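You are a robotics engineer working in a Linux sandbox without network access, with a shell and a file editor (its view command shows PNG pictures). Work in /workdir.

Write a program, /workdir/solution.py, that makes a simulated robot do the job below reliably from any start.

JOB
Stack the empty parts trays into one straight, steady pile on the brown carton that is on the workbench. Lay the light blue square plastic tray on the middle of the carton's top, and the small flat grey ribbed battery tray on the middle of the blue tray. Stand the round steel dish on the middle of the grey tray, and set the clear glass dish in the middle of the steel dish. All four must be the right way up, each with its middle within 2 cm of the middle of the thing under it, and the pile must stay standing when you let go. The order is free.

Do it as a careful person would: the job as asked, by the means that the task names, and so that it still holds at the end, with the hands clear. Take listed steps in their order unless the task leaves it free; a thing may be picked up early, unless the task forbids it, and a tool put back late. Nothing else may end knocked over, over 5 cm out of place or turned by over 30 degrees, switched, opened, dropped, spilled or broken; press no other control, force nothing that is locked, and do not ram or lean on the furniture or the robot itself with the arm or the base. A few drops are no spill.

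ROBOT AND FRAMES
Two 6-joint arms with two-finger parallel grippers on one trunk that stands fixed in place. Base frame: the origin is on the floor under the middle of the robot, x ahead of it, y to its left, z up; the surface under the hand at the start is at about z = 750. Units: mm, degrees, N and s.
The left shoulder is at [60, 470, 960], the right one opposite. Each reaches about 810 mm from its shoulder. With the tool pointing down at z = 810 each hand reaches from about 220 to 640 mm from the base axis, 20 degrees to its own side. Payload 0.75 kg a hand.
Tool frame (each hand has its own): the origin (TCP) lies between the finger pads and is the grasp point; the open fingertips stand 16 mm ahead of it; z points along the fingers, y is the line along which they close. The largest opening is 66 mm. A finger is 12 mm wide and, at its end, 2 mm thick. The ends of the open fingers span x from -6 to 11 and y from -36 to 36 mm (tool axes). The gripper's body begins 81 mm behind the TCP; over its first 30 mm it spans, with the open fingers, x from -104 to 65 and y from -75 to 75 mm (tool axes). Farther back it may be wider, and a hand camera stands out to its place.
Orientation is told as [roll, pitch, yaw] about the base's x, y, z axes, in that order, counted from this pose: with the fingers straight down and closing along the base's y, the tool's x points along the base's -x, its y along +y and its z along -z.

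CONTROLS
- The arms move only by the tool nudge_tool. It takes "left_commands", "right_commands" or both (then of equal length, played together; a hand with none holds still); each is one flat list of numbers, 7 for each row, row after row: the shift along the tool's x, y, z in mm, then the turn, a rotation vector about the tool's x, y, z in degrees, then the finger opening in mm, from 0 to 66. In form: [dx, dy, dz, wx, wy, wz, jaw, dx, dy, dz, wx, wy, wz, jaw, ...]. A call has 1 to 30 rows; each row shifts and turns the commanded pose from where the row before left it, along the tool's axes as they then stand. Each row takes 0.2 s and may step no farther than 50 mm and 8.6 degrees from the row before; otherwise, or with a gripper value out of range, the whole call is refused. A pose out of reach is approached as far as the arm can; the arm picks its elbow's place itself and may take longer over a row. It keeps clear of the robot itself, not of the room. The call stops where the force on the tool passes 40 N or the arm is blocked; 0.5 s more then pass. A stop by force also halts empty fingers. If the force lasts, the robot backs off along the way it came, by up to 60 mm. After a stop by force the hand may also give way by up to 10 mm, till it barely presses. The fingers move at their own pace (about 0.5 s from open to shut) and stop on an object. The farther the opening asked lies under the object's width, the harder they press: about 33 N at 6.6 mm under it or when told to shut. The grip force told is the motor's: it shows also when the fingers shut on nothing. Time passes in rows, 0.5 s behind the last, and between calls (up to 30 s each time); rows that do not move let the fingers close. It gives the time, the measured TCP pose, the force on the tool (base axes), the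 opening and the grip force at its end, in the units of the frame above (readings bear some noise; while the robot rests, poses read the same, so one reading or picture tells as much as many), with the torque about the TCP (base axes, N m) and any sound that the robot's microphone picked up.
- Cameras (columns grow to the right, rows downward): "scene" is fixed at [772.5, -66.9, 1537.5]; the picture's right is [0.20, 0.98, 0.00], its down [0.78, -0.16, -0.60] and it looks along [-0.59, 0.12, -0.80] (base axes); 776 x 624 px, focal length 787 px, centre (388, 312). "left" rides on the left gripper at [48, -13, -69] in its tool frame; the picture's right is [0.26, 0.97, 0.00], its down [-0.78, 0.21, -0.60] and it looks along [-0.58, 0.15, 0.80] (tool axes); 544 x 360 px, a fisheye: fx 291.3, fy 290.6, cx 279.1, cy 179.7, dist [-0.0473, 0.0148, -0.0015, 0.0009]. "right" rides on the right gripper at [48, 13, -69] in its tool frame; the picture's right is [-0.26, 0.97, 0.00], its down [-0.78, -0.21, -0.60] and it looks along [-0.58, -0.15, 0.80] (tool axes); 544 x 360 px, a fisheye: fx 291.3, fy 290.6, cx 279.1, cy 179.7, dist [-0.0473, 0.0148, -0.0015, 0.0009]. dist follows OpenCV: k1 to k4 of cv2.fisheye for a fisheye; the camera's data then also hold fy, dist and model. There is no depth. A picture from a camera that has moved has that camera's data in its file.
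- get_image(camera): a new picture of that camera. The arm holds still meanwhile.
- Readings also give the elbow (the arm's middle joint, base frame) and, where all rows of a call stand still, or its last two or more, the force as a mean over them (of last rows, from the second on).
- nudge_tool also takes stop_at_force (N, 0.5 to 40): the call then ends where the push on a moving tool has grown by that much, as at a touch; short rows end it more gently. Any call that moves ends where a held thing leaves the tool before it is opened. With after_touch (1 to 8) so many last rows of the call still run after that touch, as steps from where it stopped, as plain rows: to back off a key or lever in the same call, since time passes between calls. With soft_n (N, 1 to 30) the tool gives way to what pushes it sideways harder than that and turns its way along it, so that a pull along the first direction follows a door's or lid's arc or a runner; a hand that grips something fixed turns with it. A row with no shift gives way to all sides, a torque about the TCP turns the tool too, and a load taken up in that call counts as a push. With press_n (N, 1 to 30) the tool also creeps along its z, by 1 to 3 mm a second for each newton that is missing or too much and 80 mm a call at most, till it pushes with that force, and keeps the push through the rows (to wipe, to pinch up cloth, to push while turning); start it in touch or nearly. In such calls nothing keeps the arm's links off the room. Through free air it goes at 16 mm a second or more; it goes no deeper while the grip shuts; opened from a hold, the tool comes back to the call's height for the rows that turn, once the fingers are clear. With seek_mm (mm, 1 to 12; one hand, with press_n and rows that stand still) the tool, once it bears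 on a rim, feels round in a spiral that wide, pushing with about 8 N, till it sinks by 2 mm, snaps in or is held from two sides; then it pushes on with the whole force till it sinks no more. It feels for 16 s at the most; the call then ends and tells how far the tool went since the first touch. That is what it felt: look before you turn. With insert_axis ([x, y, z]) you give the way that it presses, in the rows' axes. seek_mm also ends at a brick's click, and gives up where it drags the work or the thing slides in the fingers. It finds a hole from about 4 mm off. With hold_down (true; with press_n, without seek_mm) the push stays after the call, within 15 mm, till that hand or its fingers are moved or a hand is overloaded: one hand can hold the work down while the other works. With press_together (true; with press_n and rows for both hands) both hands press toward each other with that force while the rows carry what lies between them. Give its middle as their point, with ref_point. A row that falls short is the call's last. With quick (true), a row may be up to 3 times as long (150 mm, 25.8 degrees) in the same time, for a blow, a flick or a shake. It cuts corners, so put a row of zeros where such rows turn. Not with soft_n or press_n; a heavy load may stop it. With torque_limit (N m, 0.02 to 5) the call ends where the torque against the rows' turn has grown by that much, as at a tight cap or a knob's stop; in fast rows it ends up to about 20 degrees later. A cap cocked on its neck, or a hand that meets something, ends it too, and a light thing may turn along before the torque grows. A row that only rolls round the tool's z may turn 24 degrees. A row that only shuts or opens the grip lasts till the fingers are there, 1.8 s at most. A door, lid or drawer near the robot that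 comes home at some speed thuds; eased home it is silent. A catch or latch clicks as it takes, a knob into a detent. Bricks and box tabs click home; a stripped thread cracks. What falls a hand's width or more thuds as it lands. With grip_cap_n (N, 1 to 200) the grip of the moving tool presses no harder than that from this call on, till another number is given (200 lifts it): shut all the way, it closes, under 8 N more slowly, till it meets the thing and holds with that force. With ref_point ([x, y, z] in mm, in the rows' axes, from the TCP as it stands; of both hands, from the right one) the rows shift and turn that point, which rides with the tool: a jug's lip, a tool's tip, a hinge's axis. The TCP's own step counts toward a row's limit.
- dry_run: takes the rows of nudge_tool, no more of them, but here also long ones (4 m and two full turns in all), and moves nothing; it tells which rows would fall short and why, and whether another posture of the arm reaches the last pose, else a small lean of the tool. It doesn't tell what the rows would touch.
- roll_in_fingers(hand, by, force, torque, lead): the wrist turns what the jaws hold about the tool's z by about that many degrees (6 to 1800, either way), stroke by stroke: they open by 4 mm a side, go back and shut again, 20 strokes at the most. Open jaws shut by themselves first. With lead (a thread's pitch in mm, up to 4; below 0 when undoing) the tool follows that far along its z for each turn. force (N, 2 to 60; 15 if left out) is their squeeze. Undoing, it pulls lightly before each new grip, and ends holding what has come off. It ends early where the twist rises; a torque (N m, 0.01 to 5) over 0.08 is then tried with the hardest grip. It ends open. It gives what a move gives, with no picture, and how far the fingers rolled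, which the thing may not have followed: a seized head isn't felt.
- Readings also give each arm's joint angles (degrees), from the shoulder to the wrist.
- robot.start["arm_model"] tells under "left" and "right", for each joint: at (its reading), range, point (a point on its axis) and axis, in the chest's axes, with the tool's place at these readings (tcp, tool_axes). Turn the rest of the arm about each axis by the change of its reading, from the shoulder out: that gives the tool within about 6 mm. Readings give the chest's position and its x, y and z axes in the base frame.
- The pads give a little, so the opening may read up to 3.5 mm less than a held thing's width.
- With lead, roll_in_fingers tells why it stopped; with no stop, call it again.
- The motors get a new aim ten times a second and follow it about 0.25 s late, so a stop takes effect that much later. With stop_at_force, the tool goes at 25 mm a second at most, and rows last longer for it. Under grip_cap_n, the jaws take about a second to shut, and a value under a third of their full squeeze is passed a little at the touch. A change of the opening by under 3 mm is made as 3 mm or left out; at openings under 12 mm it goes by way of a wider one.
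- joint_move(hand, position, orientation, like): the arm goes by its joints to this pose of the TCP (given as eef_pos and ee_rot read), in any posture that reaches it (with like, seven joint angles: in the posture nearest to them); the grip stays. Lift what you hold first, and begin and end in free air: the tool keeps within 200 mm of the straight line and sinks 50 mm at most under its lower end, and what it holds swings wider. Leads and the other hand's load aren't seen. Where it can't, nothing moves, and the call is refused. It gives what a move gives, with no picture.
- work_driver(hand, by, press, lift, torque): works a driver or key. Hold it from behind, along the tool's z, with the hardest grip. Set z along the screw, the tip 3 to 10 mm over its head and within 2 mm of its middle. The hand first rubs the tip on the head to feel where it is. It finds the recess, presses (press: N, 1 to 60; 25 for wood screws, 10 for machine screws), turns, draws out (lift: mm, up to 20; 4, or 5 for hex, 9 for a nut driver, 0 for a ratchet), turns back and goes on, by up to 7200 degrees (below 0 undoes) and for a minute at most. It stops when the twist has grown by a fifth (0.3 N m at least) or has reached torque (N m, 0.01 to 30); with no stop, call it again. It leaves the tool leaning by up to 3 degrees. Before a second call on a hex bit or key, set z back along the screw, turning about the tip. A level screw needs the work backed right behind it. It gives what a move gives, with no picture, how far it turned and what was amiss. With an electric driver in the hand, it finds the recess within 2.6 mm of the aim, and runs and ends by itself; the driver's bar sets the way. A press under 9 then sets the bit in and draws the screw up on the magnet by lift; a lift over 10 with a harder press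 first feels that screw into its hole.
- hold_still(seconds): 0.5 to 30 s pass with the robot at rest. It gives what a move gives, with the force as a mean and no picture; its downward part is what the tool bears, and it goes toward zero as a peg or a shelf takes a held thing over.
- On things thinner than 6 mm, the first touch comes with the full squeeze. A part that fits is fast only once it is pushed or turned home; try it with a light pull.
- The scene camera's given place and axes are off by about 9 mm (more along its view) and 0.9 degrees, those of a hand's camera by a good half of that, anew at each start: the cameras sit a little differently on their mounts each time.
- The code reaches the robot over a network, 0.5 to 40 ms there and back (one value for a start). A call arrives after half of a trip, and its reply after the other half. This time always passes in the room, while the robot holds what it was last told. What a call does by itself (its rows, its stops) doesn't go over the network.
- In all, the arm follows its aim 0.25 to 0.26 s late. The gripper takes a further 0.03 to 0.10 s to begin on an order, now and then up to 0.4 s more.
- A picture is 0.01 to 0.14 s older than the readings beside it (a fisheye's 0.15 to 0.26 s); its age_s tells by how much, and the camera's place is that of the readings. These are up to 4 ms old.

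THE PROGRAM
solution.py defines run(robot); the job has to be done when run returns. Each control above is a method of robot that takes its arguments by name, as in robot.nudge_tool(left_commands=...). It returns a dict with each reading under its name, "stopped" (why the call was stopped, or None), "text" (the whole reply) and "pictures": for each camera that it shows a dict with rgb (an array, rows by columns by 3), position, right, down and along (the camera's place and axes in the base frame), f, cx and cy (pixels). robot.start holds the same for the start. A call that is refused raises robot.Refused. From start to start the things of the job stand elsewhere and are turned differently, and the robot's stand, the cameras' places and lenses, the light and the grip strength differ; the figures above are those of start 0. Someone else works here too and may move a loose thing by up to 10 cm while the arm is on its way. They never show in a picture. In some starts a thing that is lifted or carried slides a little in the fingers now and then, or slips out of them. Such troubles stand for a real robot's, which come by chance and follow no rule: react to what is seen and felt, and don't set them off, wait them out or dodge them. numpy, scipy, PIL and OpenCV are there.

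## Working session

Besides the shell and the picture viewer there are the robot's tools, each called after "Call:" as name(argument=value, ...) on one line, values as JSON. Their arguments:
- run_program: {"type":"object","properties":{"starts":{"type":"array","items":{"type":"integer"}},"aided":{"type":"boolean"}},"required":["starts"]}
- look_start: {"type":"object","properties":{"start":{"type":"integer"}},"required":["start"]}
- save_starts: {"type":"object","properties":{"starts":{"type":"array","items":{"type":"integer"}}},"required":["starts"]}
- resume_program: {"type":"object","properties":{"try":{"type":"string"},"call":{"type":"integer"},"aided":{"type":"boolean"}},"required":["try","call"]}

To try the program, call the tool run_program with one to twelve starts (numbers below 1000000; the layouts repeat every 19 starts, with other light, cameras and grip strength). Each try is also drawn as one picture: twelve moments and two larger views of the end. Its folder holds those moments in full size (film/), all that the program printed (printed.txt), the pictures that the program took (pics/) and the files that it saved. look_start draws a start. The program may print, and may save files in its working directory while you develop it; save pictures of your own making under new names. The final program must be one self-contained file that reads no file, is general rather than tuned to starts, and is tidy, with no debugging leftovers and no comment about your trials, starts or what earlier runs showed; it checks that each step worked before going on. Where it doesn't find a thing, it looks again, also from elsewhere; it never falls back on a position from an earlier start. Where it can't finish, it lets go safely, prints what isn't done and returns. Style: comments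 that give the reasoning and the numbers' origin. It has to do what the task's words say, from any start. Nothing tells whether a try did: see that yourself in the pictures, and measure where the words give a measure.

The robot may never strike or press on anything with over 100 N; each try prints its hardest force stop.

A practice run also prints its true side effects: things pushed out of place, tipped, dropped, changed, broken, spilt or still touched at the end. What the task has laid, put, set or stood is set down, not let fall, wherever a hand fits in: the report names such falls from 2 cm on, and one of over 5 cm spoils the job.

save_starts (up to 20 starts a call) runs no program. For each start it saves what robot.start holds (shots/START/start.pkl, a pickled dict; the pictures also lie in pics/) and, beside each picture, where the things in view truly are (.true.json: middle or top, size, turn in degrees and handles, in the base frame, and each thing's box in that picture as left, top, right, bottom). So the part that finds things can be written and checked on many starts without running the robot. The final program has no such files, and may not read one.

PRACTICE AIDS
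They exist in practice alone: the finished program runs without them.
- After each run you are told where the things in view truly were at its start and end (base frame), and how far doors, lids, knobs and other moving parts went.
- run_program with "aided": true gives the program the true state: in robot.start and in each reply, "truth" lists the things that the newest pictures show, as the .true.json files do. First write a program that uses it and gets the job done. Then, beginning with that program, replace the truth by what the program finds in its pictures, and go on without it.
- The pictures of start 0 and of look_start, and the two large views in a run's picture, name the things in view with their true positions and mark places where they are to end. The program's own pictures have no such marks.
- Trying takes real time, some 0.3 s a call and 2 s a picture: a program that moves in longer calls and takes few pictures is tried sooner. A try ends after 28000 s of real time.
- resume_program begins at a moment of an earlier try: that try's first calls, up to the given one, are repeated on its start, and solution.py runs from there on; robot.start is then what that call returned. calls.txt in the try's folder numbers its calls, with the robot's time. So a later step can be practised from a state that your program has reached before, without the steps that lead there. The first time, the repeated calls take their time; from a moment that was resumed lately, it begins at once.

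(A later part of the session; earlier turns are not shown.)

Call:
run_program(starts=[312,313,314,315,316,317,318,319,320,321,322,323])

```text
start 312: the program ran to its end; ended at 277 s after 174 calls; force stops 0; side effects: none; picture: runs/039_start312/film.png
truly, at the start (base frame, mm): board holder middle [450.0, 370.0, 797.0], turned -180.0 degrees; sensor board carton middle [456.0, 128.0, 775.0], turned -74.0 degrees; battery tray middle [471.0, -127.0, 754.0], turned -180.0 degrees; steel parts dish middle [285.0, -42.0, 763.0], turned 119.0 degrees; glass dish middle [297.0, 282.0, 766.0], turned 79.0 degrees; wire reel middle [450.0, 370.0, 770.0], turned 180.0 degrees; solder wire dispenser middle [536.0, -27.0, 758.0], turned 2.0 degrees; sensor board middle [620.0, -30.0, 756.0], turned -96.0 degrees; controller board middle [620.0, 100.0, 758.0], turned -83.0 degrees; cross screwdriver middle [640.0, 285.0, 765.0], turned -175.0 degrees; fume extractor switch middle [753.0, -63.0, 883.0], turned to -12.0 degrees (shut -12.0, open 12.0); soldering iron cord middle [621.0, -238.0, 757.0]; soldering iron middle [728.0, -139.0, 794.0], turned -90.0 degrees; magnifying glass middle [620.0, 600.0, 759.0], turned -160.0 degrees
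truly, at the end (base frame, mm): board holder middle [458.0, 128.0, 807.0], turned 136.0 degrees; sensor board carton middle [456.0, 128.0, 775.0], turned -74.0 degrees; battery tray middle [456.0, 134.0, 813.0], turned -135.0 degrees; steel parts dish middle [454.0, 133.0, 830.0], turned -122.0 degrees; glass dish middle [454.0, 133.0, 848.0], turned 17.0 degrees; wire reel middle [450.0, 370.0, 770.0], turned -180.0 degrees; cartridge fuse middle [545.0, -400.0, 753.0], turned -11.0 degrees; cartridge fuse middle [545.0, -450.0, 753.0], turned -11.0 degrees; leather desk pad middle [425.0, -638.0, 751.0], turned -179.0 degrees; usb stick middle [589.0, -491.0, 754.0], turned -110.0 degrees; magnifying glass middle [620.0, 600.0, 759.0], turned -160.0 degrees; debug adapter middle [466.0, -712.0, 766.0], turned -180.0 degrees; rechargeable battery middle [650.0, -340.0, 757.0], turned -180.0 degrees; rechargeable battery middle [630.0, -530.0, 757.0], turned -180.0 degrees; cross screwdriver middle [640.0, 285.0, 765.0], turned -175.0 degrees; soldering iron cord middle [621.0, -238.0, 757.0]
truly, parts that move: fume extractor switch turns from -12 (shut) to 12 (open) degrees: -12 at the start, -12 to -12 on the way, -12 at the end; extractor rotor turns from 0 (shut) to 360 (open) degrees: 0 at the start, 0 to 0 on the way, 0 at the end; temperature knob turns from 0 (shut) to 240 (open) degrees: 0 at the start, 0 to 0 on the way, 0 at the end
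Trouble: the grey tray is no longer under the hand.

start 313: the program ran to its end; ended at 206 s after 133 calls; force stops 0; side effects: none; picture: runs/039_start313/film.png
truly, at the start (base frame, mm): board holder middle [500.0, 320.0, 797.0], turned 180.0 degrees; sensor board carton middle [420.0, 152.0, 775.0], turned 95.0 degrees; battery tray middle [366.0, -44.0, 754.0], turned 180.0 degrees; steel parts dish middle [454.0, -284.0, 763.0], turned 76.0 degrees; glass dish middle [371.0, 310.0, 766.0], turned 154.0 degrees; wire reel middle [500.0, 320.0, 770.0], turned 180.0 degrees; solder wire dispenser middle [586.0, -78.0, 758.0], turned 2.0 degrees; sensor board middle [670.0, -80.0, 756.0], turned -96.0 degrees; controller board middle [670.0, 50.0, 758.0], turned -83.0 degrees; cross screwdriver middle [690.0, 235.0, 765.0], turned -175.0 degrees
truly, at the end (base frame, mm): board holder middle [421.0, 150.0, 807.0], turned 95.0 degrees; sensor board carton middle [420.0, 152.0, 775.0], turned 95.0 degrees; battery tray middle [422.0, 154.0, 813.0], turned -175.0 degrees; steel parts dish middle [421.0, 152.0, 830.0], turned -160.0 degrees; glass dish middle [421.0, 152.0, 848.0], turned 130.0 degrees; wire reel middle [500.0, 320.0, 770.0], turned 180.0 degrees; cartridge fuse middle [595.0, -450.0, 753.0], turned -11.0 degrees; cartridge fuse middle [595.0, -500.0, 753.0], turned -11.0 degrees; leather desk pad middle [474.0, -688.0, 751.0], turned -179.0 degrees; usb stick middle [639.0, -541.0, 754.0], turned -110.0 degrees; magnifying glass middle [670.0, 550.0, 759.0], turned -160.0 degrees; soldering iron cord middle [671.0, -288.0, 757.0]; rechargeable battery middle [700.0, -390.0, 757.0], turned 180.0 degrees
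truly, parts that move: fume extractor switch turns from -12 (shut) to 12 (open) degrees: -12 at the start, -12 to -12 on the way, -12 at the end; temperature knob turns from 0 (shut) to 240 (open) degrees: 0 at the start, 0 to 0 on the way, 0 at the end; extractor rotor turns from 0 (shut) to 360 (open) degrees: 0 at the start, 0 to 0 on the way, 0 at the end

start 314: the program ran to its end; ended at 236 s after 149 calls; force stops 0; side effects: none; picture: runs/039_start314/film.png
truly, at the start (base frame, mm): board holder middle [450.0, 270.0, 797.0], turned 180.0 degrees; sensor board carton middle [457.0, 86.0, 775.0], turned -10.0 degrees; battery tray middle [367.0, -72.0, 754.0], turned 180.0 degrees; steel parts dish middle [361.0, -351.0, 763.0], turned -173.0 degrees; glass dish middle [289.0, 277.0, 766.0], turned -24.0 degrees; wire reel middle [450.0, 270.0, 770.0], turned 180.0 degrees; solder wire dispenser middle [536.0, -128.0, 758.0], turned 2.0 degrees; cross screwdriver middle [640.0, 185.0, 765.0], turned -175.0 degrees; controller board middle [620.0, 0.0, 758.0], turned -83.0 degrees; sensor board middle [620.0, -130.0, 756.0], turned -96.0 degrees; antistatic brush middle [722.0, 110.0, 756.0], turned -172.0 degrees; magnifying glass middle [620.0, 500.0, 759.0], turned -160.0 degrees
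truly, at the end (base frame, mm): board holder middle [459.0, 86.0, 807.0], turned 170.0 degrees; sensor board carton middle [457.0, 86.0, 775.0], turned -10.0 degrees; battery tray middle [459.0, 86.0, 813.0], turned 80.0 degrees; steel parts dish middle [459.0, 88.0, 830.0], turned -46.0 degrees; glass dish middle [459.0, 88.0, 848.0], turned -111.0 degrees; wire reel middle [450.0, 270.0, 770.0], turned 180.0 degrees; cartridge fuse middle [545.0, -500.0, 753.0], turned -11.0 degrees; cartridge fuse middle [545.0, -550.0, 753.0], turned -11.0 degrees; magnifying glass middle [620.0, 500.0, 759.0], turned -160.0 degrees; soldering iron cord middle [621.0, -338.0, 757.0]; usb stick middle [588.0, -591.0, 754.0], turned -110.0 degrees; solder wire dispenser middle [536.0, -128.0, 758.0], turned 2.0 degrees; rechargeable battery middle [650.0, -440.0, 757.0], turned 180.0 degrees; leather desk pad middle [424.0, -738.0, 751.0], turned -179.0 degrees; rechargeable battery middle [630.0, -630.0, 757.0], turned 180.0 degrees; rechargeable battery middle [650.0, -600.0, 757.0], turned 180.0 degrees
truly, parts that move: fume extractor switch turns from -12 (shut) to 12 (open) degrees: -12 at the start, -12 to -12 on the way, -12 at the end; extractor rotor turns from 0 (shut) to 360 (open) degrees: 0 at the start, 0 to 0 on the way, 0 at the end
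Trouble: the grey tray is no longer under the hand.

start 315: the program ran to its end; ended at 207 s after 128 calls; force stops 0; side effects: none; picture: runs/039_start315/film.png
truly, at the start (base frame, mm): board holder middle [400.0, 270.0, 797.0], turned 180.0 degrees; sensor board carton middle [297.0, 49.0, 775.0], turned -85.0 degrees; battery tray middle [409.0, -235.0, 754.0], turned 180.0 degrees; steel parts dish middle [305.0, -267.0, 763.0], turned -76.0 degrees; glass dish middle [283.0, 185.0, 766.0], turned -99.0 degrees; solder wire dispenser middle [486.0, -128.0, 758.0], turned 2.0 degrees; wire reel middle [400.0, 270.0, 770.0], turned 180.0 degrees; sensor board middle [570.0, -130.0, 756.0], turned -96.0 degrees; fume extractor switch middle [703.0, -163.0, 883.0], turned to -12.0 degrees (shut -12.0, open 12.0); soldering iron cord middle [571.0, -338.0, 757.0]; soldering iron middle [677.0, -240.0, 794.0], turned -90.0 degrees; controller board middle [570.0, 0.0, 758.0], turned -83.0 degrees; cross screwdriver middle [590.0, 185.0, 765.0], turned -175.0 degrees; extractor rotor middle [728.0, -120.0, 815.0], turned to 0.0 degrees (shut 0.0, open 360.0); fume extractor middle [735.0, -120.0, 824.0], turned -90.0 degrees; soldering iron stand middle [705.0, -240.0, 779.0], turned 180.0 degrees
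truly, at the end (base frame, mm): board holder middle [297.0, 47.0, 807.0], turned -175.0 degrees; sensor board carton middle [297.0, 49.0, 775.0], turned -85.0 degrees; battery tray middle [296.0, 48.0, 813.0], turned -84.0 degrees; steel parts dish middle [297.0, 50.0, 830.0], turned 21.0 degrees; glass dish middle [297.0, 50.0, 848.0], turned -2.0 degrees; wire reel middle [400.0, 270.0, 770.0], turned 180.0 degrees; cartridge fuse middle [495.0, -500.0, 753.0], turned -11.0 degrees; cartridge fuse middle [495.0, -550.0, 753.0], turned -11.0 degrees; magnifying glass middle [570.0, 500.0, 759.0], turned -160.0 degrees; soldering iron cord middle [571.0, -338.0, 757.0]; rechargeable battery middle [600.0, -440.0, 757.0], turned 180.0 degrees; usb stick middle [538.0, -591.0, 754.0], turned -110.0 degrees; solder wire dispenser middle [486.0, -128.0, 758.0], turned 2.0 degrees; leather desk pad middle [374.0, -738.0, 751.0], turned -179.0 degrees; cross screwdriver middle [590.0, 185.0, 765.0], turned -175.0 degrees; rechargeable battery middle [600.0, -600.0, 757.0], turned 180.0 degrees
truly, parts that move: fume extractor switch turns from -12 (shut) to 12 (open) degrees: -12 at the start, -12 to -12 on the way, -12 at the end; extractor rotor turns from 0 (shut) to 360 (open) degrees: 0 at the start, 0 to 0 on the way, 0 at the end; temperature knob turns from 0 (shut) to 240 (open) degrees: 0 at the start, 0 to 0 on the way, 0 at the end

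start 316: the program ran to its end; ended at 225 s after 148 calls; force stops 0; side effects: none; picture: runs/039_start316/film.png
truly, at the start (base frame, mm): board holder middle [400.0, 270.0, 797.0], turned 180.0 degrees; sensor board carton middle [332.0, 79.0, 775.0], turned -89.0 degrees; battery tray middle [283.0, -163.0, 754.0], turned 180.0 degrees; steel parts dish middle [333.0, -339.0, 763.0], turned -108.0 degrees; glass dish middle [286.0, 246.0, 766.0], turned -4.0 degrees; wire reel middle [400.0, 270.0, 770.0], turned 180.0 degrees; solder wire dispenser middle [486.0, -128.0, 758.0], turned 2.0 degrees; controller board middle [570.0, 0.0, 758.0], turned -83.0 degrees; cross screwdriver middle [590.0, 185.0, 765.0], turned -175.0 degrees; sensor board middle [570.0, -130.0, 756.0], turned -96.0 degrees; antistatic brush middle [672.0, 110.0, 756.0], turned -172.0 degrees; fume extractor switch middle [703.0, -163.0, 883.0], turned to -12.0 degrees (shut -12.0, open 12.0); soldering iron cord middle [571.0, -338.0, 757.0]; soldering iron middle [677.0, -240.0, 794.0], turned -90.0 degrees
truly, at the end (base frame, mm): board holder middle [333.0, 80.0, 807.0], turned -179.0 degrees; sensor board carton middle [332.0, 79.0, 775.0], turned -89.0 degrees; battery tray middle [332.0, 75.0, 813.0], turned 91.0 degrees; steel parts dish middle [334.0, 75.0, 830.0], turned -4.0 degrees; glass dish middle [334.0, 75.0, 848.0], turned -85.0 degrees; wire reel middle [400.0, 270.0, 770.0], turned 180.0 degrees; cartridge fuse middle [495.0, -500.0, 753.0], turned -11.0 degrees; cartridge fuse middle [495.0, -550.0, 753.0], turned -11.0 degrees; magnifying glass middle [570.0, 500.0, 759.0], turned -160.0 degrees; soldering iron cord middle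 [571.0, -338.0, 757.0]; rechargeable battery middle [600.0, -440.0, 757.0], turned 180.0 degrees; usb stick middle [538.0, -591.0, 754.0], turned -110.0 degrees; solder wire dispenser middle [486.0, -128.0, 758.0], turned 2.0 degrees; leather desk pad middle [374.0, -738.0, 751.0], turned -179.0 degrees; rechargeable battery middle [600.0, -600.0, 757.0], turned 180.0 degrees; rechargeable battery middle [580.0, -630.0, 757.0], turned 180.0 degrees
truly, parts that move: fume extractor switch turns from -12 (shut) to 12 (open) degrees: -12 at the start, -12 to -12 on the way, -12 at the end; extractor rotor turns from 0 (shut) to 360 (open) degrees: 0 at the start, 0 to 0 on the way, 0 at the end; temperature knob turns from 0 (shut) to 240 (open) degrees: 0 at the start, 0 to 0 on the way, 0 at the end
Trouble: the glass dish is no longer under the hand.

start 317: the program ran to its end; ended at 225 s after 139 calls; force stops 0; side effects: none; picture: runs/039_start317/film.png
truly, at the start (base frame, mm): board holder middle [500.0, 220.0, 797.0], turned 180.0 degrees; sensor board carton middle [467.0, 5.0, 775.0], turned -165.0 degrees; battery tray middle [455.0, -153.0, 754.0], turned 180.0 degrees; steel parts dish middle [342.0, -262.0, 763.0], turned 90.0 degrees; glass dish middle [321.0, 139.0, 766.0], turned 36.0 degrees; wire reel middle [500.0, 220.0, 770.0], turned 180.0 degrees; solder wire dispenser middle [586.0, -178.0, 758.0], turned 2.0 degrees; sensor board middle [670.0, -180.0, 756.0], turned -96.0 degrees; controller board middle [670.0, -50.0, 758.0], turned -83.0 degrees
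truly, at the end (base frame, mm): board holder middle [468.0, 5.0, 807.0], turned 105.0 degrees; sensor board carton middle [467.0, 5.0, 775.0], turned -165.0 degrees; battery tray middle [466.0, 7.0, 813.0], turned -164.0 degrees; steel parts dish middle [468.0, 7.0, 830.0], turned -180.0 degrees; glass dish middle [468.0, 7.0, 848.0], turned -22.0 degrees; wire reel middle [500.0, 220.0, 770.0], turned 180.0 degrees; magnifying glass middle [670.0, 450.0, 759.0], turned -160.0 degrees; cartridge fuse middle [595.0, -550.0, 753.0], turned -11.0 degrees; solder wire dispenser middle [586.0, -178.0, 758.0], turned 2.0 degrees; cartridge fuse middle [595.0, -600.0, 753.0], turned -11.0 degrees; soldering iron cord middle [671.0, -388.0, 757.0]
truly, parts that move: fume extractor switch turns from -12 (shut) to 12 (open) degrees: -12 at the start, -12 to -12 on the way, -12 at the end; extractor rotor turns from 0 (shut) to 360 (open) degrees: 0 at the start, 0 to 0 on the way, 0 at the end

start 318: the program ran to its end; ended at 289 s after 185 calls; force stops 0; side effects: none; picture: runs/039_start318/film.png
truly, at the start (base frame, mm): board holder middle [450.0, 270.0, 797.0], turned 180.0 degrees; sensor board carton middle [436.0, 83.0, 775.0], turned 176.0 degrees; battery tray middle [361.0, -81.0, 754.0], turned 180.0 degrees; steel parts dish middle [459.0, -323.0, 763.0], turned 33.0 degrees; glass dish middle [301.0, 45.0, 766.0], turned 87.0 degrees; wire reel middle [450.0, 270.0, 770.0], turned 180.0 degrees; solder wire dispenser middle [536.0, -128.0, 758.0], turned 2.0 degrees; controller board middle [620.0, 0.0, 758.0], turned -83.0 degrees; sensor board middle [620.0, -130.0, 756.0], turned -96.0 degrees; cross screwdriver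 middle [640.0, 185.0, 765.0], turned -175.0 degrees
truly, at the end (base frame, mm): board holder middle [436.0, 83.0, 807.0], turned 86.0 degrees; sensor board carton middle [436.0, 83.0, 775.0], turned 176.0 degrees; battery tray middle [431.0, 83.0, 813.0], turned -6.0 degrees; steel parts dish middle [430.0, 84.0, 830.0], turned 133.0 degrees; glass dish middle [430.0, 84.0, 848.0], turned 23.0 degrees; wire reel middle [450.0, 270.0, 770.0], turned 180.0 degrees; cartridge fuse middle [545.0, -500.0, 753.0], turned -11.0 degrees; cartridge fuse middle [545.0, -550.0, 753.0], turned -11.0 degrees; magnifying glass middle [620.0, 500.0, 759.0], turned -160.0 degrees; soldering iron cord middle [621.0, -338.0, 757.0]; usb stick middle [588.0, -591.0, 754.0], turned -110.0 degrees; solder wire dispenser middle [536.0, -128.0, 758.0], turned 2.0 degrees; rechargeable battery middle [650.0, -440.0, 757.0], turned 180.0 degrees; leather desk pad middle [424.0, -738.0, 751.0], turned -179.0 degrees; rechargeable battery middle [630.0, -630.0, 757.0], turned 180.0 degrees; rechargeable battery middle [650.0, -600.0, 757.0], turned 180.0 degrees
truly, parts that move: extractor rotor turns from 0 (shut) to 360 (open) degrees: 0 at the start, 0 to 0 on the way, 0 at the end; fume extractor switch turns from -12 (shut) to 12 (open) degrees: -12 at the start, -12 to -12 on the way, -12 at the end; temperature knob turns from 0 (shut) to 240 (open) degrees: 0 at the start, 0 to 0 on the way, 0 at the end
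Trouble: the grey tray is no longer under the hand.

start 319: the program ran to its end; ended at 217 s after 137 calls; force stops 0; side effects: none; picture: runs/039_start319/film.png
truly, at the start (base frame, mm): board holder middle [450.0, 270.0, 797.0], turned 180.0 degrees; sensor board carton middle [459.0, 101.0, 775.0], turned 4.0 degrees; battery tray middle [437.0, -40.0, 754.0], turned 180.0 degrees; steel parts dish middle [458.0, -314.0, 763.0], turned -177.0 degrees; glass dish middle [307.0, 183.0, 766.0], turned -128.0 degrees; wire reel middle [450.0, 270.0, 770.0], turned 180.0 degrees; cross screwdriver middle [640.0, 185.0, 765.0], turned -175.0 degrees; solder wire dispenser middle [536.0, -128.0, 758.0], turned 2.0 degrees; controller board middle [620.0, 0.0, 758.0], turned -83.0 degrees; antistatic brush middle [722.0, 110.0, 756.0], turned -172.0 degrees; sensor board middle [620.0, -130.0, 756.0], turned -96.0 degrees; magnifying glass middle [620.0, 500.0, 759.0], turned -160.0 degrees; fume extractor switch middle [753.0, -163.0, 883.0], turned to -12.0 degrees (shut -12.0, open 12.0)
truly, at the end (base frame, mm): board holder middle [461.0, 102.0, 807.0], turned 94.0 degrees; sensor board carton middle [459.0, 101.0, 775.0], turned 4.0 degrees; battery tray middle [456.0, 101.0, 813.0], turned -177.0 degrees; steel parts dish middle [459.0, 105.0, 830.0], turned -56.0 degrees; glass dish middle [459.0, 105.0, 848.0], turned 174.0 degrees; wire reel middle [450.0, 270.0, 770.0], turned -180.0 degrees; leather desk pad middle [424.0, -738.0, 751.0], turned -179.0 degrees; red test probe middle [331.0, -880.0, 756.0], turned -87.0 degrees; black test probe middle [360.0, -867.0, 756.0], turned -85.0 degrees; magnifying glass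 middle [620.0, 500.0, 759.0], turned -160.0 degrees; blue hook-up wire middle [413.0, -884.0, 777.0]; debug adapter middle [466.0, -813.0, 766.0], turned -180.0 degrees; red hook-up wire middle [417.0, -887.0, 780.0]; black hook-up wire middle [419.0, -887.0, 777.0]; ribbon cable middle [464.0, -837.0, 766.0], turned to -0.0 degrees (shut 0.0, open 80.0); orange hook-up wire middle [425.0, -889.0, 774.0]
truly, parts that move: fume extractor switch turns from -12 (shut) to 12 (open) degrees: -12 at the start, -12 to -12 on the way, -12 at the end; ribbon cable turns from 0 (shut) to 80 (open) degrees: 0 at the start, 0 to 0 on the way, -0 at the end; extractor rotor turns from 0 (shut) to 360 (open) degrees: 0 at the start, 0 to 0 on the way, 0 at the end; temperature knob turns from 0 (shut) to 240 (open) degrees: 0 at the start, 0 to 0 on the way, 0 at the end; soldering station switch turns from -12 (shut) to 12 (open) degrees: -12 at the start, -12 to -12 on the way, -12 at the end

start 320: the program ran to its end; ended at 199 s after 126 calls; force stops 0; side effects: none; picture: runs/039_start320/film.png
truly, at the start (base frame, mm): board holder middle [450.0, 270.0, 797.0], turned 180.0 degrees; sensor board carton middle [446.0, 24.0, 775.0], turned 105.0 degrees; battery tray middle [446.0, -147.0, 754.0], turned 180.0 degrees; steel parts dish middle [417.0, -275.0, 763.0], turned 124.0 degrees; glass dish middle [293.0, 109.0, 766.0], turned -81.0 degrees; wire reel middle [450.0, 270.0, 770.0], turned 180.0 degrees; solder wire dispenser middle [536.0, -128.0, 758.0], turned 2.0 degrees; cross screwdriver middle [640.0, 185.0, 765.0], turned -175.0 degrees; controller board middle [620.0, 0.0, 758.0], turned -83.0 degrees; sensor board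 middle [620.0, -130.0, 756.0], turned -96.0 degrees
truly, at the end (base frame, mm): board holder middle [447.0, 22.0, 807.0], turned 105.0 degrees; sensor board carton middle [446.0, 24.0, 775.0], turned 105.0 degrees; battery tray middle [445.0, 23.0, 813.0], turned -165.0 degrees; steel parts dish middle [445.0, 24.0, 830.0], turned -142.0 degrees; glass dish middle [445.0, 24.0, 848.0], turned -152.0 degrees; cartridge fuse middle [545.0, -500.0, 753.0], turned -11.0 degrees; cartridge fuse middle [545.0, -550.0, 753.0], turned -11.0 degrees; soldering iron cord middle [621.0, -338.0, 757.0]; usb stick middle [588.0, -591.0, 754.0], turned -110.0 degrees; solder wire dispenser middle [536.0, -128.0, 758.0], turned 2.0 degrees; rechargeable battery middle [650.0, -440.0, 757.0], turned 180.0 degrees; leather desk pad middle [424.0, -738.0, 751.0], turned -179.0 degrees
truly, parts that move: fume extractor switch turns from -12 (shut) to 12 (open) degrees: -12 at the start, -12 to -12 on the way, -12 at the end; extractor rotor turns from 0 (shut) to 360 (open) degrees: 0 at the start, 0 to 0 on the way, 0 at the end; temperature knob turns from 0 (shut) to 240 (open) degrees: 0 at the start, 0 to 0 on the way, 0 at the end

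start 321: the program ran to its end; ended at 205 s after 132 calls; force stops 0; side effects: none; picture: runs/039_start321/film.png
truly, at the start (base frame, mm): board holder middle [450.0, 270.0, 797.0], turned 180.0 degrees; sensor board carton middle [486.0, 39.0, 775.0], turned 89.0 degrees; battery tray middle [399.0, -99.0, 754.0], turned 180.0 degrees; steel parts dish middle [328.0, -250.0, 763.0], turned 170.0 degrees; glass dish middle [371.0, 163.0, 766.0], turned -160.0 degrees; solder wire dispenser middle [536.0, -128.0, 758.0], turned 2.0 degrees; wire reel middle [450.0, 270.0, 770.0], turned 180.0 degrees; sensor board middle [620.0, -130.0, 756.0], turned -96.0 degrees; controller board middle [620.0, 0.0, 758.0], turned -83.0 degrees; fume extractor switch middle [753.0, -163.0, 883.0], turned to -12.0 degrees (shut -12.0, open 12.0); soldering iron middle [727.0, -240.0, 794.0], turned -90.0 degrees; soldering iron cord middle [621.0, -338.0, 757.0]; extractor rotor middle [778.0, -120.0, 815.0], turned to 0.0 degrees (shut 0.0, open 360.0); fume extractor middle [785.0, -120.0, 824.0], turned -90.0 degrees; cross screwdriver middle [640.0, 185.0, 765.0], turned -175.0 degrees; antistatic brush middle [722.0, 110.0, 756.0], turned -172.0 degrees
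truly, at the end (base frame, mm): board holder middle [485.0, 39.0, 807.0], turned 134.0 degrees; sensor board carton middle [486.0, 39.0, 775.0], turned 89.0 degrees; battery tray middle [481.0, 36.0, 813.0], turned -136.0 degrees; steel parts dish middle [482.0, 38.0, 830.0], turned -73.0 degrees; glass dish middle [482.0, 38.0, 848.0], turned 155.0 degrees; wire reel middle [450.0, 270.0, 770.0], turned 180.0 degrees; cartridge fuse middle [545.0, -500.0, 753.0], turned -11.0 degrees; cartridge fuse middle [545.0, -550.0, 753.0], turned -11.0 degrees; soldering iron cord middle [621.0, -338.0, 757.0]; solder wire dispenser middle [536.0, -128.0, 758.0], turned 2.0 degrees; usb stick middle [588.0, -591.0, 754.0], turned -110.0 degrees; rechargeable battery middle [650.0, -440.0, 757.0], turned 180.0 degrees; leather desk pad middle [424.0, -738.0, 751.0], turned -179.0 degrees
truly, parts that move: fume extractor switch turns from -12 (shut) to 12 (open) degrees: -12 at the start, -12 to -12 on the way, -12 at the end; extractor rotor turns from 0 (shut) to 360 (open) degrees: 0 at the start, 0 to 0 on the way, 0 at the end
Trouble: the steel dish is no longer under the hand.

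start 322: the program ran to its end; ended at 163 s after 100 calls; force stops 0; side effects: none; picture: runs/039_start322/film.png
truly, at the start (base frame, mm): board holder middle [500.0, 320.0, 797.0], turned 180.0 degrees; sensor board carton middle [444.0, 76.0, 775.0], turned 89.0 degrees; battery tray middle [412.0, -94.0, 754.0], turned 180.0 degrees; steel parts dish middle [448.0, -278.0, 763.0], turned -87.0 degrees; glass dish middle [374.0, 256.0, 766.0], turned -60.0 degrees; solder wire dispenser middle [586.0, -78.0, 758.0], turned 2.0 degrees; sensor board middle [670.0, -80.0, 756.0], turned -96.0 degrees; wire reel middle [500.0, 320.0, 770.0], turned 180.0 degrees; soldering iron cord middle [671.0, -288.0, 757.0]; controller board middle [670.0, 50.0, 758.0], turned -83.0 degrees; soldering iron middle [777.0, -190.0, 794.0], turned -90.0 degrees; fume extractor switch middle [803.0, -113.0, 883.0], turned to -12.0 degrees (shut -12.0, open 12.0); cartridge fuse middle [595.0, -450.0, 753.0], turned -11.0 degrees
truly, at the end (base frame, mm): board holder middle [445.0, 75.0, 807.0], turned 134.0 degrees; sensor board carton middle [444.0, 76.0, 775.0], turned 89.0 degrees; battery tray middle [427.0, -33.0, 754.0], turned 176.0 degrees; steel parts dish middle [448.0, -278.0, 763.0], turned -87.0 degrees; glass dish middle [374.0, 256.0, 766.0], turned -60.0 degrees; wire reel middle [500.0, 320.0, 770.0], turned 180.0 degrees; cartridge fuse middle [595.0, -450.0, 753.0], turned -11.0 degrees; cartridge fuse middle [595.0, -500.0, 753.0], turned -11.0 degrees; leather desk pad middle [474.0, -688.0, 751.0], turned -179.0 degrees; usb stick middle [639.0, -541.0, 754.0], turned -110.0 degrees; soldering iron cord middle [671.0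, -288.0, 757.0]; magnifying glass middle [670.0, 550.0, 759.0], turned -160.0 degrees; rechargeable battery middle [700.0, -390.0, 757.0], turned 180.0 degrees
truly, parts that move: fume extractor switch turns from -12 (shut) to 12 (open) degrees: -12 at the start, -12 to -12 on the way, -12 at the end; extractor rotor turns from 0 (shut) to 360 (open) degrees: 0 at the start, 0 to 0 on the way, 0 at the end
Trouble: the grey tray is no longer under the hand.
Trouble: neither arm can take the grey tray to the pile.
Trouble: neither arm can take the grey tray to the pile.
Trouble: neither arm can take the grey tray to the pile.
Trouble: neither arm can take the grey tray to the pile.
Trouble: neither arm can take the grey tray to the pile.
Trouble: neither arm can take the grey tray to the pile.
Trouble: neither arm can take the grey tray to the pile.
Trouble: neither arm can take the grey tray to the pile.
Trouble: neither arm can take the grey tray to the pile.
Not done: the grey tray is not on the middle of the blue tray.
Not done: the steel dish is not on the middle of the grey tray.
Not done: the glass dish is not on the middle of the steel dish.

start 323: the program ran to its end; ended at 699 s after 419 calls; force stops 0; side effects: none; picture: runs/039_start323/film.png
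truly, at the start (base frame, mm): board holder middle [400.0, 270.0, 797.0], turned 180.0 degrees; sensor board carton middle [420.0, 50.0, 775.0], turned 180.0 degrees; battery tray middle [298.0, -72.0, 754.0], turned 180.0 degrees; steel parts dish middle [381.0, -229.0, 763.0], turned 95.0 degrees; glass dish middle [296.0, 124.0, 766.0], turned 165.0 degrees; solder wire dispenser middle [486.0, -128.0, 758.0], turned 2.0 degrees; wire reel middle [400.0, 270.0, 770.0], turned 180.0 degrees; sensor board middle [570.0, -130.0, 756.0], turned -96.0 degrees; controller board middle [570.0, 0.0, 758.0], turned -83.0 degrees; cross screwdriver middle [590.0, 185.0, 765.0], turned -175.0 degrees; fume extractor switch middle [703.0, -163.0, 883.0], turned to -12.0 degrees (shut -12.0, open 12.0); soldering iron middle [677.0, -240.0, 794.0], turned -90.0 degrees; soldering iron cord middle [571.0, -338.0, 757.0]; extractor rotor middle [728.0, -120.0, 815.0], turned to 0.0 degrees (shut 0.0, open 360.0); fume extractor middle [735.0, -120.0, 824.0], turned -90.0 degrees; antistatic brush middle [672.0, 110.0, 756.0], turned -172.0 degrees
truly, at the end (base frame, mm): board holder middle [420.0, 51.0, 807.0], turned 179.0 degrees; sensor board carton middle [420.0, 50.0, 775.0], turned 180.0 degrees; battery tray middle [221.0, -135.0, 754.0], turned -179.0 degrees; steel parts dish middle [381.0, -229.0, 763.0], turned 95.0 degrees; glass dish middle [296.0, 124.0, 766.0], turned 165.0 degrees; wire reel middle [400.0, 270.0, 770.0], turned 180.0 degrees; cartridge fuse middle [495.0, -500.0, 753.0], turned -11.0 degrees; cartridge fuse middle [495.0, -550.0, 753.0], turned -11.0 degrees; magnifying glass middle [570.0, 500.0, 759.0], turned -160.0 degrees; soldering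 iron cord middle [571.0, -338.0, 757.0]; rechargeable battery middle [600.0, -440.0, 757.0], turned 180.0 degrees; usb stick middle [538.0, -591.0, 754.0], turned -110.0 degrees; solder wire dispenser middle [486.0, -128.0, 758.0], turned 2.0 degrees; leather desk pad middle [374.0, -738.0, 751.0], turned -179.0 degrees; rechargeable battery middle [600.0, -600.0, 757.0], turned 180.0 degrees; rechargeable battery middle [580.0, -630.0, 757.0], turned 180.0 degrees
truly, parts that move: fume extractor switch turns from -12 (shut) to 12 (open) degrees: -12 at the start, -12 to -12 on the way, -12 at the end; extractor rotor turns from 0 (shut) to 360 (open) degrees: 0 at the start, 0 to 0 on the way, 0 at the end; temperature knob turns from 0 (shut) to 240 (open) degrees: 0 at the start, 0 to 0 on the way, 0 at the end; soldering station switch turns from -12 (shut) to 12 (open) degrees: -12 at the start, -12 to -12 on the way, -12 at the end
Trouble: the grey tray is no longer under the hand.
Trouble: the grey tray is not where it was last seen.
Trouble: the grey tray is nowhere to be seen.
Trouble: the grey tray is not where it was last seen.
Trouble: the grey tray is nowhere to be seen.
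Trouble: the grey tray is not where it was last seen.
Trouble: the grey tray is not where it was last seen.
Trouble: the grey tray is nowhere to be seen.
Trouble: the grey tray is not where it was last seen.
Trouble: the grey tray is nowhere to be seen.
Not done: the grey tray is not on the middle of the blue tray.
Not done: the steel dish is not on the middle of the grey tray.
Not done: the glass dish is not on the middle of the steel dish.
```

```bash
cd /workdir && wc -l src/*.py && cat src/20_things.py src/50_plan.py
```

```text
   90 src/10_geometry.py
  178 src/20_things.py
  270 src/30_vision.py
  198 src/40_arm.py
  103 src/50_plan.py
  601 src/60_job.py
 1440 total
# ---------------------------------------------------------------------------------------------------------------------
# The things. Each has its frame in the middle of its underside; the sizes are measured on the things.

# An edge is a table of points: x, y, z, the edge's direction, and how it looks. Edges run anticlockwise, so that
# "inside" is on their left. The looks: any contrast; bluer inside than the wood or cardboard outside; less blue
# inside; darker inside; a thin dark line; a thin light line.
ANY, BLUER, GREYER, DARKER, DARK_LINE, LIGHT_LINE = range(6)
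# The ground against which a thing is seen. Cardboard counts as wood; behind a held thing there may be anything.
WOOD, PILE, UNKNOWN = range(3)


def segment(a, b, look=ANY, step=3):
    a, b = np.array(a, float), np.array(b, float)
    length = np.linalg.norm(b - a)
    n = max(2, round(length / step))
    points = a + (b - a) * ((np.arange(n) + 1) / (n + 1))[:, None]
    return np.column_stack([points, np.tile((b - a) / length, (n, 1)), np.full(n, look)])


def circle(radius, z, look=ANY, n=90):
    a = np.arange(n) * 2 * np.pi / n
    c, s, one = np.cos(a), np.sin(a), np.ones(n)
    return np.column_stack([radius * c, radius * s, z * one, -s, c, 0 * one, look * one])


def corners(hx, hy):
    return [(hx, -hy), (hx, hy), (-hx, hy), (-hx, -hy)]


def rectangle(hx, hy, z, look=ANY, step=3):
    c = corners(hx, hy)
    return np.vstack([segment((*c[i - 1], z), (*c[i], z), look, step) for i in range(4)])


def box_edges(eye, half, heights, look):
    """A box's outline as seen from eye, and the top edges inside it; heights are those of its x and its y sides."""
    c = corners(*half)
    facing = [eye[0] > half[0], eye[1] > half[1], eye[0] < -half[0], eye[1] < -half[1]]
    z = [0 if facing[i] else heights[i % 2] for i in range(4)]
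    outline = [segment((*c[i], z[i]), (*c[(i + 1) % 4], z[i]), look) for i in range(4)]
    outline += [segment((*c[i], z[i - 1]), (*c[i], z[i]), look) for i in range(4) if abs(z[i] - z[i - 1]) > 10]
    creases = [segment((*c[i], heights[i % 2]), (*c[(i + 1) % 4], heights[i % 2])) for i in range(4) if facing[i]]
    return outline, creases


Grip = namedtuple('Grip', [
    'walls',    # where it can be pinched: direction of the wall -> its distance from the middle
    'backs',    # how far along the wall, toward the camera, the fingers may be set from its middle; best first
    'slope',    # the wall's slope from upright; the hand is rolled by as much, so that the thing hangs level
    'tip',      # height of the fingertips over the thing's underside
    'depth',    # how far they then are below the top of the wall
    'opening',  # of the jaws on the way down: about 10 mm of room on each side of the wall
    'shut',     # the opening asked for: far enough under the width for the full squeeze
    'width',    # the range in which the opening reads when the wall is held; empty jaws read 0
    'release',  # how far the jaws open to let go; little on the trays, which a finger on their floor drags along
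])


class Thing:
    """A part of the pile.

    half, height: half its length and width (or its radius), and its height.
    seat: how far over its underside the next layer comes to rest.
    top: its upper edges, by which it is first spotted.
    edges(eye, ground): the edges that show from eye against that ground.
    blueness: the range of log(blue / red) on it, less that of the wood, wide enough for light and shade.
    blur: how well its edges are defined, in mm.
    sure: the least score that counts as seeing it where it is expected; clean edges allow a higher bar.
    """
    round = False
    under = None
    blur = 0.5
    sure = 0.48

    def __str__(self):
        return self.name

    @property
    def radius(self):
        return self.half[0] if self.round else np.hypot(*self.half)

    def body(self, pose):
        """Points whose convex hull is the thing."""
        if self.round:
            outline = circle(self.half[0], 0, n=24)[:, :2]
        else:
            outline = [*corners(*self.half), *rectangle(*self.half, 0, step=15)[:, :2]]
        return pose([(x, y, z) for x, y in outline for z in (0, self.height)])

    def gap(self, pose, points):
        """How far each point lies outside the thing, sideways or above."""
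        q = pose.inv()(points)
        side = np.hypot(q[:, 0], q[:, 1]) - self.half[0] if self.round else (np.abs(q[:, :2]) - self.half).max(1)
        return np.maximum(side, q[:, 2] - self.height)


class Carton(Thing):
    name, half, height, seat = 'carton', (55, 75), 50, 50
    top = rectangle(55, 75, 50, step=1.5)
    blueness = (-0.7, 0.02)

    def edges(self, eye, ground):
        outline, creases = box_edges(eye, self.half, (50, 50), ANY)
        return np.vstack(outline + creases)


class BlueTray(Thing):
    """Its wall is 4 mm thick and stands only 5.5 mm over its floor, so the inner finger goes right down to that."""
    name, half, height, seat = 'blue tray', (52, 45), 14, 8.5
    top = np.vstack([rectangle(52, 45, 14, step=1.5), rectangle(48, 41, 14, step=1.5)])
    blueness = (0.2, 1.2)
    sure = 0.62
    grip = Grip(walls={0: 43, 90: 50, 180: 43, 270: 50}, backs=[0], slope=0, tip=10.5, depth=5,
                opening=22, shut=0, width=(1.2, 6), release=10)

    def edges(self, eye, ground):
        outline, _ = box_edges(eye, (51.8, 44.8), (13.8, 13.8), BLUER)
        return np.vstack(outline + [rectangle(48, 41, 13.8, DARKER, 5)])


class GreyTray(Thing):
    """A 3 mm plate with five ribs. It is held across the inner three, which keeps the fingers within its outline
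    and so clear of the blue tray's wall."""
    name, half, height, seat = 'grey tray', (32, 42), 8, 8
    ribs = -41, -20.5, 0, 20.5, 41
    top = np.vstack([segment((-32, y, 8), (32, y, 8), step=1.5) for y in ribs]
                    + [segment((x, -42, 8), (x, 42, 8), step=1) for x in (-32, 32)])
    blueness = (0.12, 0.9)
    sure = 0.58
    grip = Grip(walls={0: 0, 180: 0}, backs=[15, -15], slope=0, tip=5, depth=5,
                opening=60, shut=30, width=(38, 45), release=6)

    def edges(self, eye, ground):
        outline, _ = box_edges(eye, self.half, (3, 8), {WOOD: BLUER, PILE: GREYER, UNKNOWN: ANY}[ground])
        if ground == PILE:
            # The blue tray's walls and shadows run alongside, so only colour and the ribs' lit tops are to go by.
            ribs = [segment((-32, y, 8), (32, y, 8), LIGHT_LINE, 6) for y in self.ribs]
            return np.vstack(outline + ribs)
        # A rib is 2 mm thick, and it is its near edge that shows.
        ribs = [y + np.sign(eye[1] - y) for y in self.ribs[1:-1]]
        return np.vstack(outline + [segment((-32, y, 8), (32, y, 8), step=6) for y in ribs])


class SteelDish(Thing):
    """Its wall flares, and the glass dish comes to rest on that wall, not on the bottom."""
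    name, half, height, seat, round = 'steel dish', (45, 45), 25, 14.5, True
    top = circle(44.5, 25, n=180)
    blueness = (0.07, 1.2)
    grip = Grip(walls=dict.fromkeys(range(0, 360, 15), 42.5), backs=[0], slope=18.5, tip=10, depth=15,
                opening=26, shut=0, width=(0.25, 5), release=20)

    def edges(self, eye, ground):
        return circle(45, 25, BLUER if ground == WOOD else ANY)


class GlassDish(Thing):
    """Only its rim shows, as a dark line. It is held high, so that the outer finger stays over the steel rim."""
    name, half, height, seat, round = 'glass dish', (42, 42), 32, None, True
    top = circle(41, 32, n=180)
    blueness = (-0.3, 0.28)
    blur = 1
    grip = Grip(walls=dict.fromkeys(range(0, 360, 15), 40.5), backs=[0], slope=2, tip=19, depth=13,
                opening=26, shut=0, width=(1, 5.2), release=19)

    def edges(self, eye, ground):
        return circle(40.5, 32, DARK_LINE)


class Reel(Thing):
    """The blue tray may lie on it; afterwards it is in the hands' way."""
    name, half, height, round = 'wire reel', (36, 36), 40, True


ORDER = CARTON, BLUE, GREY, STEEL, GLASS = Carton(), BlueTray(), GreyTray(), SteelDish(), GlassDish()
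BLUE.under, GREY.under, STEEL.under, GLASS.under = ORDER[:-1]
REEL = Reel()


# ---------------------------------------------------------------------------------------------------------------------
# Choosing arm and grasp. Costs are scaled so that each term is 1 where it begins to matter; inf is impossible.

LEANS = (5, 14, 22, 29, 35, 41, 47)         # of the hand along the wall: it reaches farther, but grips less deeply
PLATFORM_FRONT, PLATFORM_TOP = 185, 850     # x and z of the plate on which the arms stand

Plan = namedtuple('Plan', 'cost arm grasp way_out goal')
NO_PLAN = Plan(np.inf, None, None, None, None)


def grasp_pose(thing, arm, lean, back, wall):
    """The tool's pose in the thing's frame, and the direction up the wall in which the fingers come and go."""
    grip, side = thing.grip, level(0, 0, 0, wall)
    roll = turn([arm.sign * grip.slope, 0, 0])
    R = roll @ turn([0, -lean, 0]) @ DOWN
    # The middle of the part of the pads that bears goes on the wall, their lowest corner to the height of the tips.
    p = [-back, -arm.sign * grip.walls[wall], 0] - R @ [3.5, 0, 15.3 - grip.depth / 2]
    p[2] = grip.tip - min((R @ TIP_NEAR)[2], (R @ TIP_FAR)[2])
    return side @ Pose(R, p), side.R @ roll[:, 2]


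def wrist_is_free(roll, bend, spin):
    """Well inside the joints' ranges, and not so straight that the forearm would have to whirl round."""
    return abs(roll) < 100 and bend > 18 and abs(spin) < 150


def strain(arm, tool):
    distance, roll, bend, spin = arm.posture(tool)
    if distance > REACH or not wrist_is_free(roll, bend, spin):
        return np.inf
    return (max(0, distance - 500) / 55) ** 2 + (max(0, 40 - bend) / 15) ** 2 + (roll / 80) ** 2 + (spin / 110) ** 2


def crowding(tool, opening, obstacles):
    """The cost of the hand coming nearer than 25 mm to the platform, the bench or another thing."""
    points = tool(np.vstack([HAND_BODY, *(on_finger(FINGER_WEDGE + FINGER_ROOT, opening, s) for s in (1, -1))]))
    gaps = [np.maximum(points[:, 0] - PLATFORM_FRONT, points[:, 2] - PLATFORM_TOP),
            points[:len(HAND_BODY), 2] - BENCH - 10]
    gap = np.concatenate(gaps + [thing.gap(pose, points) for thing, pose in obstacles]).min()
    return np.inf if gap < 3 else (max(0, 25 - gap) / 10) ** 2


def grasp_cost(arm, thing, pose, grasp, where):
    """The cost of having the thing in this grasp at pose, and 50 mm over it. What lies under it is no obstacle."""
    cost = strain(arm, pose @ grasp)
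    if cost == np.inf:
        return cost
    beside = [(other, at) for other, at in where.items() if other is not thing and at.beside(pose) > 40]
    return (cost + strain(arm, (pose @ grasp).raised(50))) / 2 + crowding(pose @ grasp, thing.grip.opening, beside)


def easy_way(arm, first, last):
    """Whether the straight way between two tool poses keeps the wrist bent and its joints in range."""
    height = max(first.p[2], last.p[2]) + 40
    first, last = (tool.raised(height - tool.p[2]) for tool in (first, last))
    way = last.minus(first)
    return all(wrist_is_free(*arm.posture(first.moved(part * way))[1:]) for part in (0.2, 0.4, 0.6, 0.8))


def distaste(arm, grasp, failed):
    """A grasp like one that has failed costs more, so that the same mishap is not repeated for ever."""
    return sum(0.7 for plan in failed if plan.arm is arm and np.linalg.norm(plan.grasp.minus(grasp)[3:]) < 25)


def dip(pose, grasp):
    """A thing that lies askew is not taken by its low side, where the fingers would reach into the layer below."""
    return max(0, pose.p[2] + grasp.p[2] - (pose @ grasp).p[2]) / 2


def best_plan(arms, thing, start, goals, where, failed=()):
    """The cheapest way to take the thing from start to one of the goals; arms and goals each come with a cost."""
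    plans = []
    for (arm, handicap), lean, back in itertools.product(arms.items(), LEANS, thing.grip.backs):
        awkward = handicap + (lean / 28) ** 2 + (thing.grip.backs[0] - back) / 5
        picks = [(grasp_cost(arm, thing, start, grasp, where) + dip(start, grasp) + distaste(arm, grasp, failed),
                  grasp, way_out)
                 for grasp, way_out in (grasp_pose(thing, arm, lean, back, wall) for wall in thing.grip.walls)]
        plans += [Plan(cost + grasp_cost(arm, thing, goal, grasp, where) + extra + awkward, arm, grasp, way_out, goal)
                  for cost, grasp, way_out in sorted(picks, key=lambda pick: pick[0])[:3] if cost < np.inf
                  for goal, extra in goals]
    for plan in sorted(plans, key=lambda plan: plan.cost):
        if plan.cost < np.inf and easy_way(plan.arm, start @ plan.grasp, plan.goal @ plan.grasp):
            return plan
    return NO_PLAN


def seats(thing, under):
    """The poses in which the thing sits on the middle of the one under it, which has the pose given."""
    # The grey tray, 84 mm long, fits into the blue one (96 x 82 mm inside) only lengthwise.
    yaws = (under.yaw + 90, under.yaw - 90) if thing is GREY else under.yaw + np.arange(0, 360, 15)
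    return [level(*under.p[:2], under.p[2] + thing.under.seat, yaw) for yaw in yaws]


def look_pose(arm, point, distance, swing):
    """The steepest tool pose in reach that has the point at that distance from the camera, clear of the fingers."""
    for lean in (10, 20, 30, 40):
        R = turn([0, 0, arm.azimuth(point) + swing * arm.sign]) @ turn([0, -lean, 0]) @ DOWN
        tool = Pose(R, point - R @ (arm.mount.p + distance * np.array([-0.4, 0.1 * arm.sign, 0.91])))
        if np.linalg.norm(arm.wrist(tool)) < REACH - 15:
            break
    return arm.within_reach(tool, REACH - 15)
```

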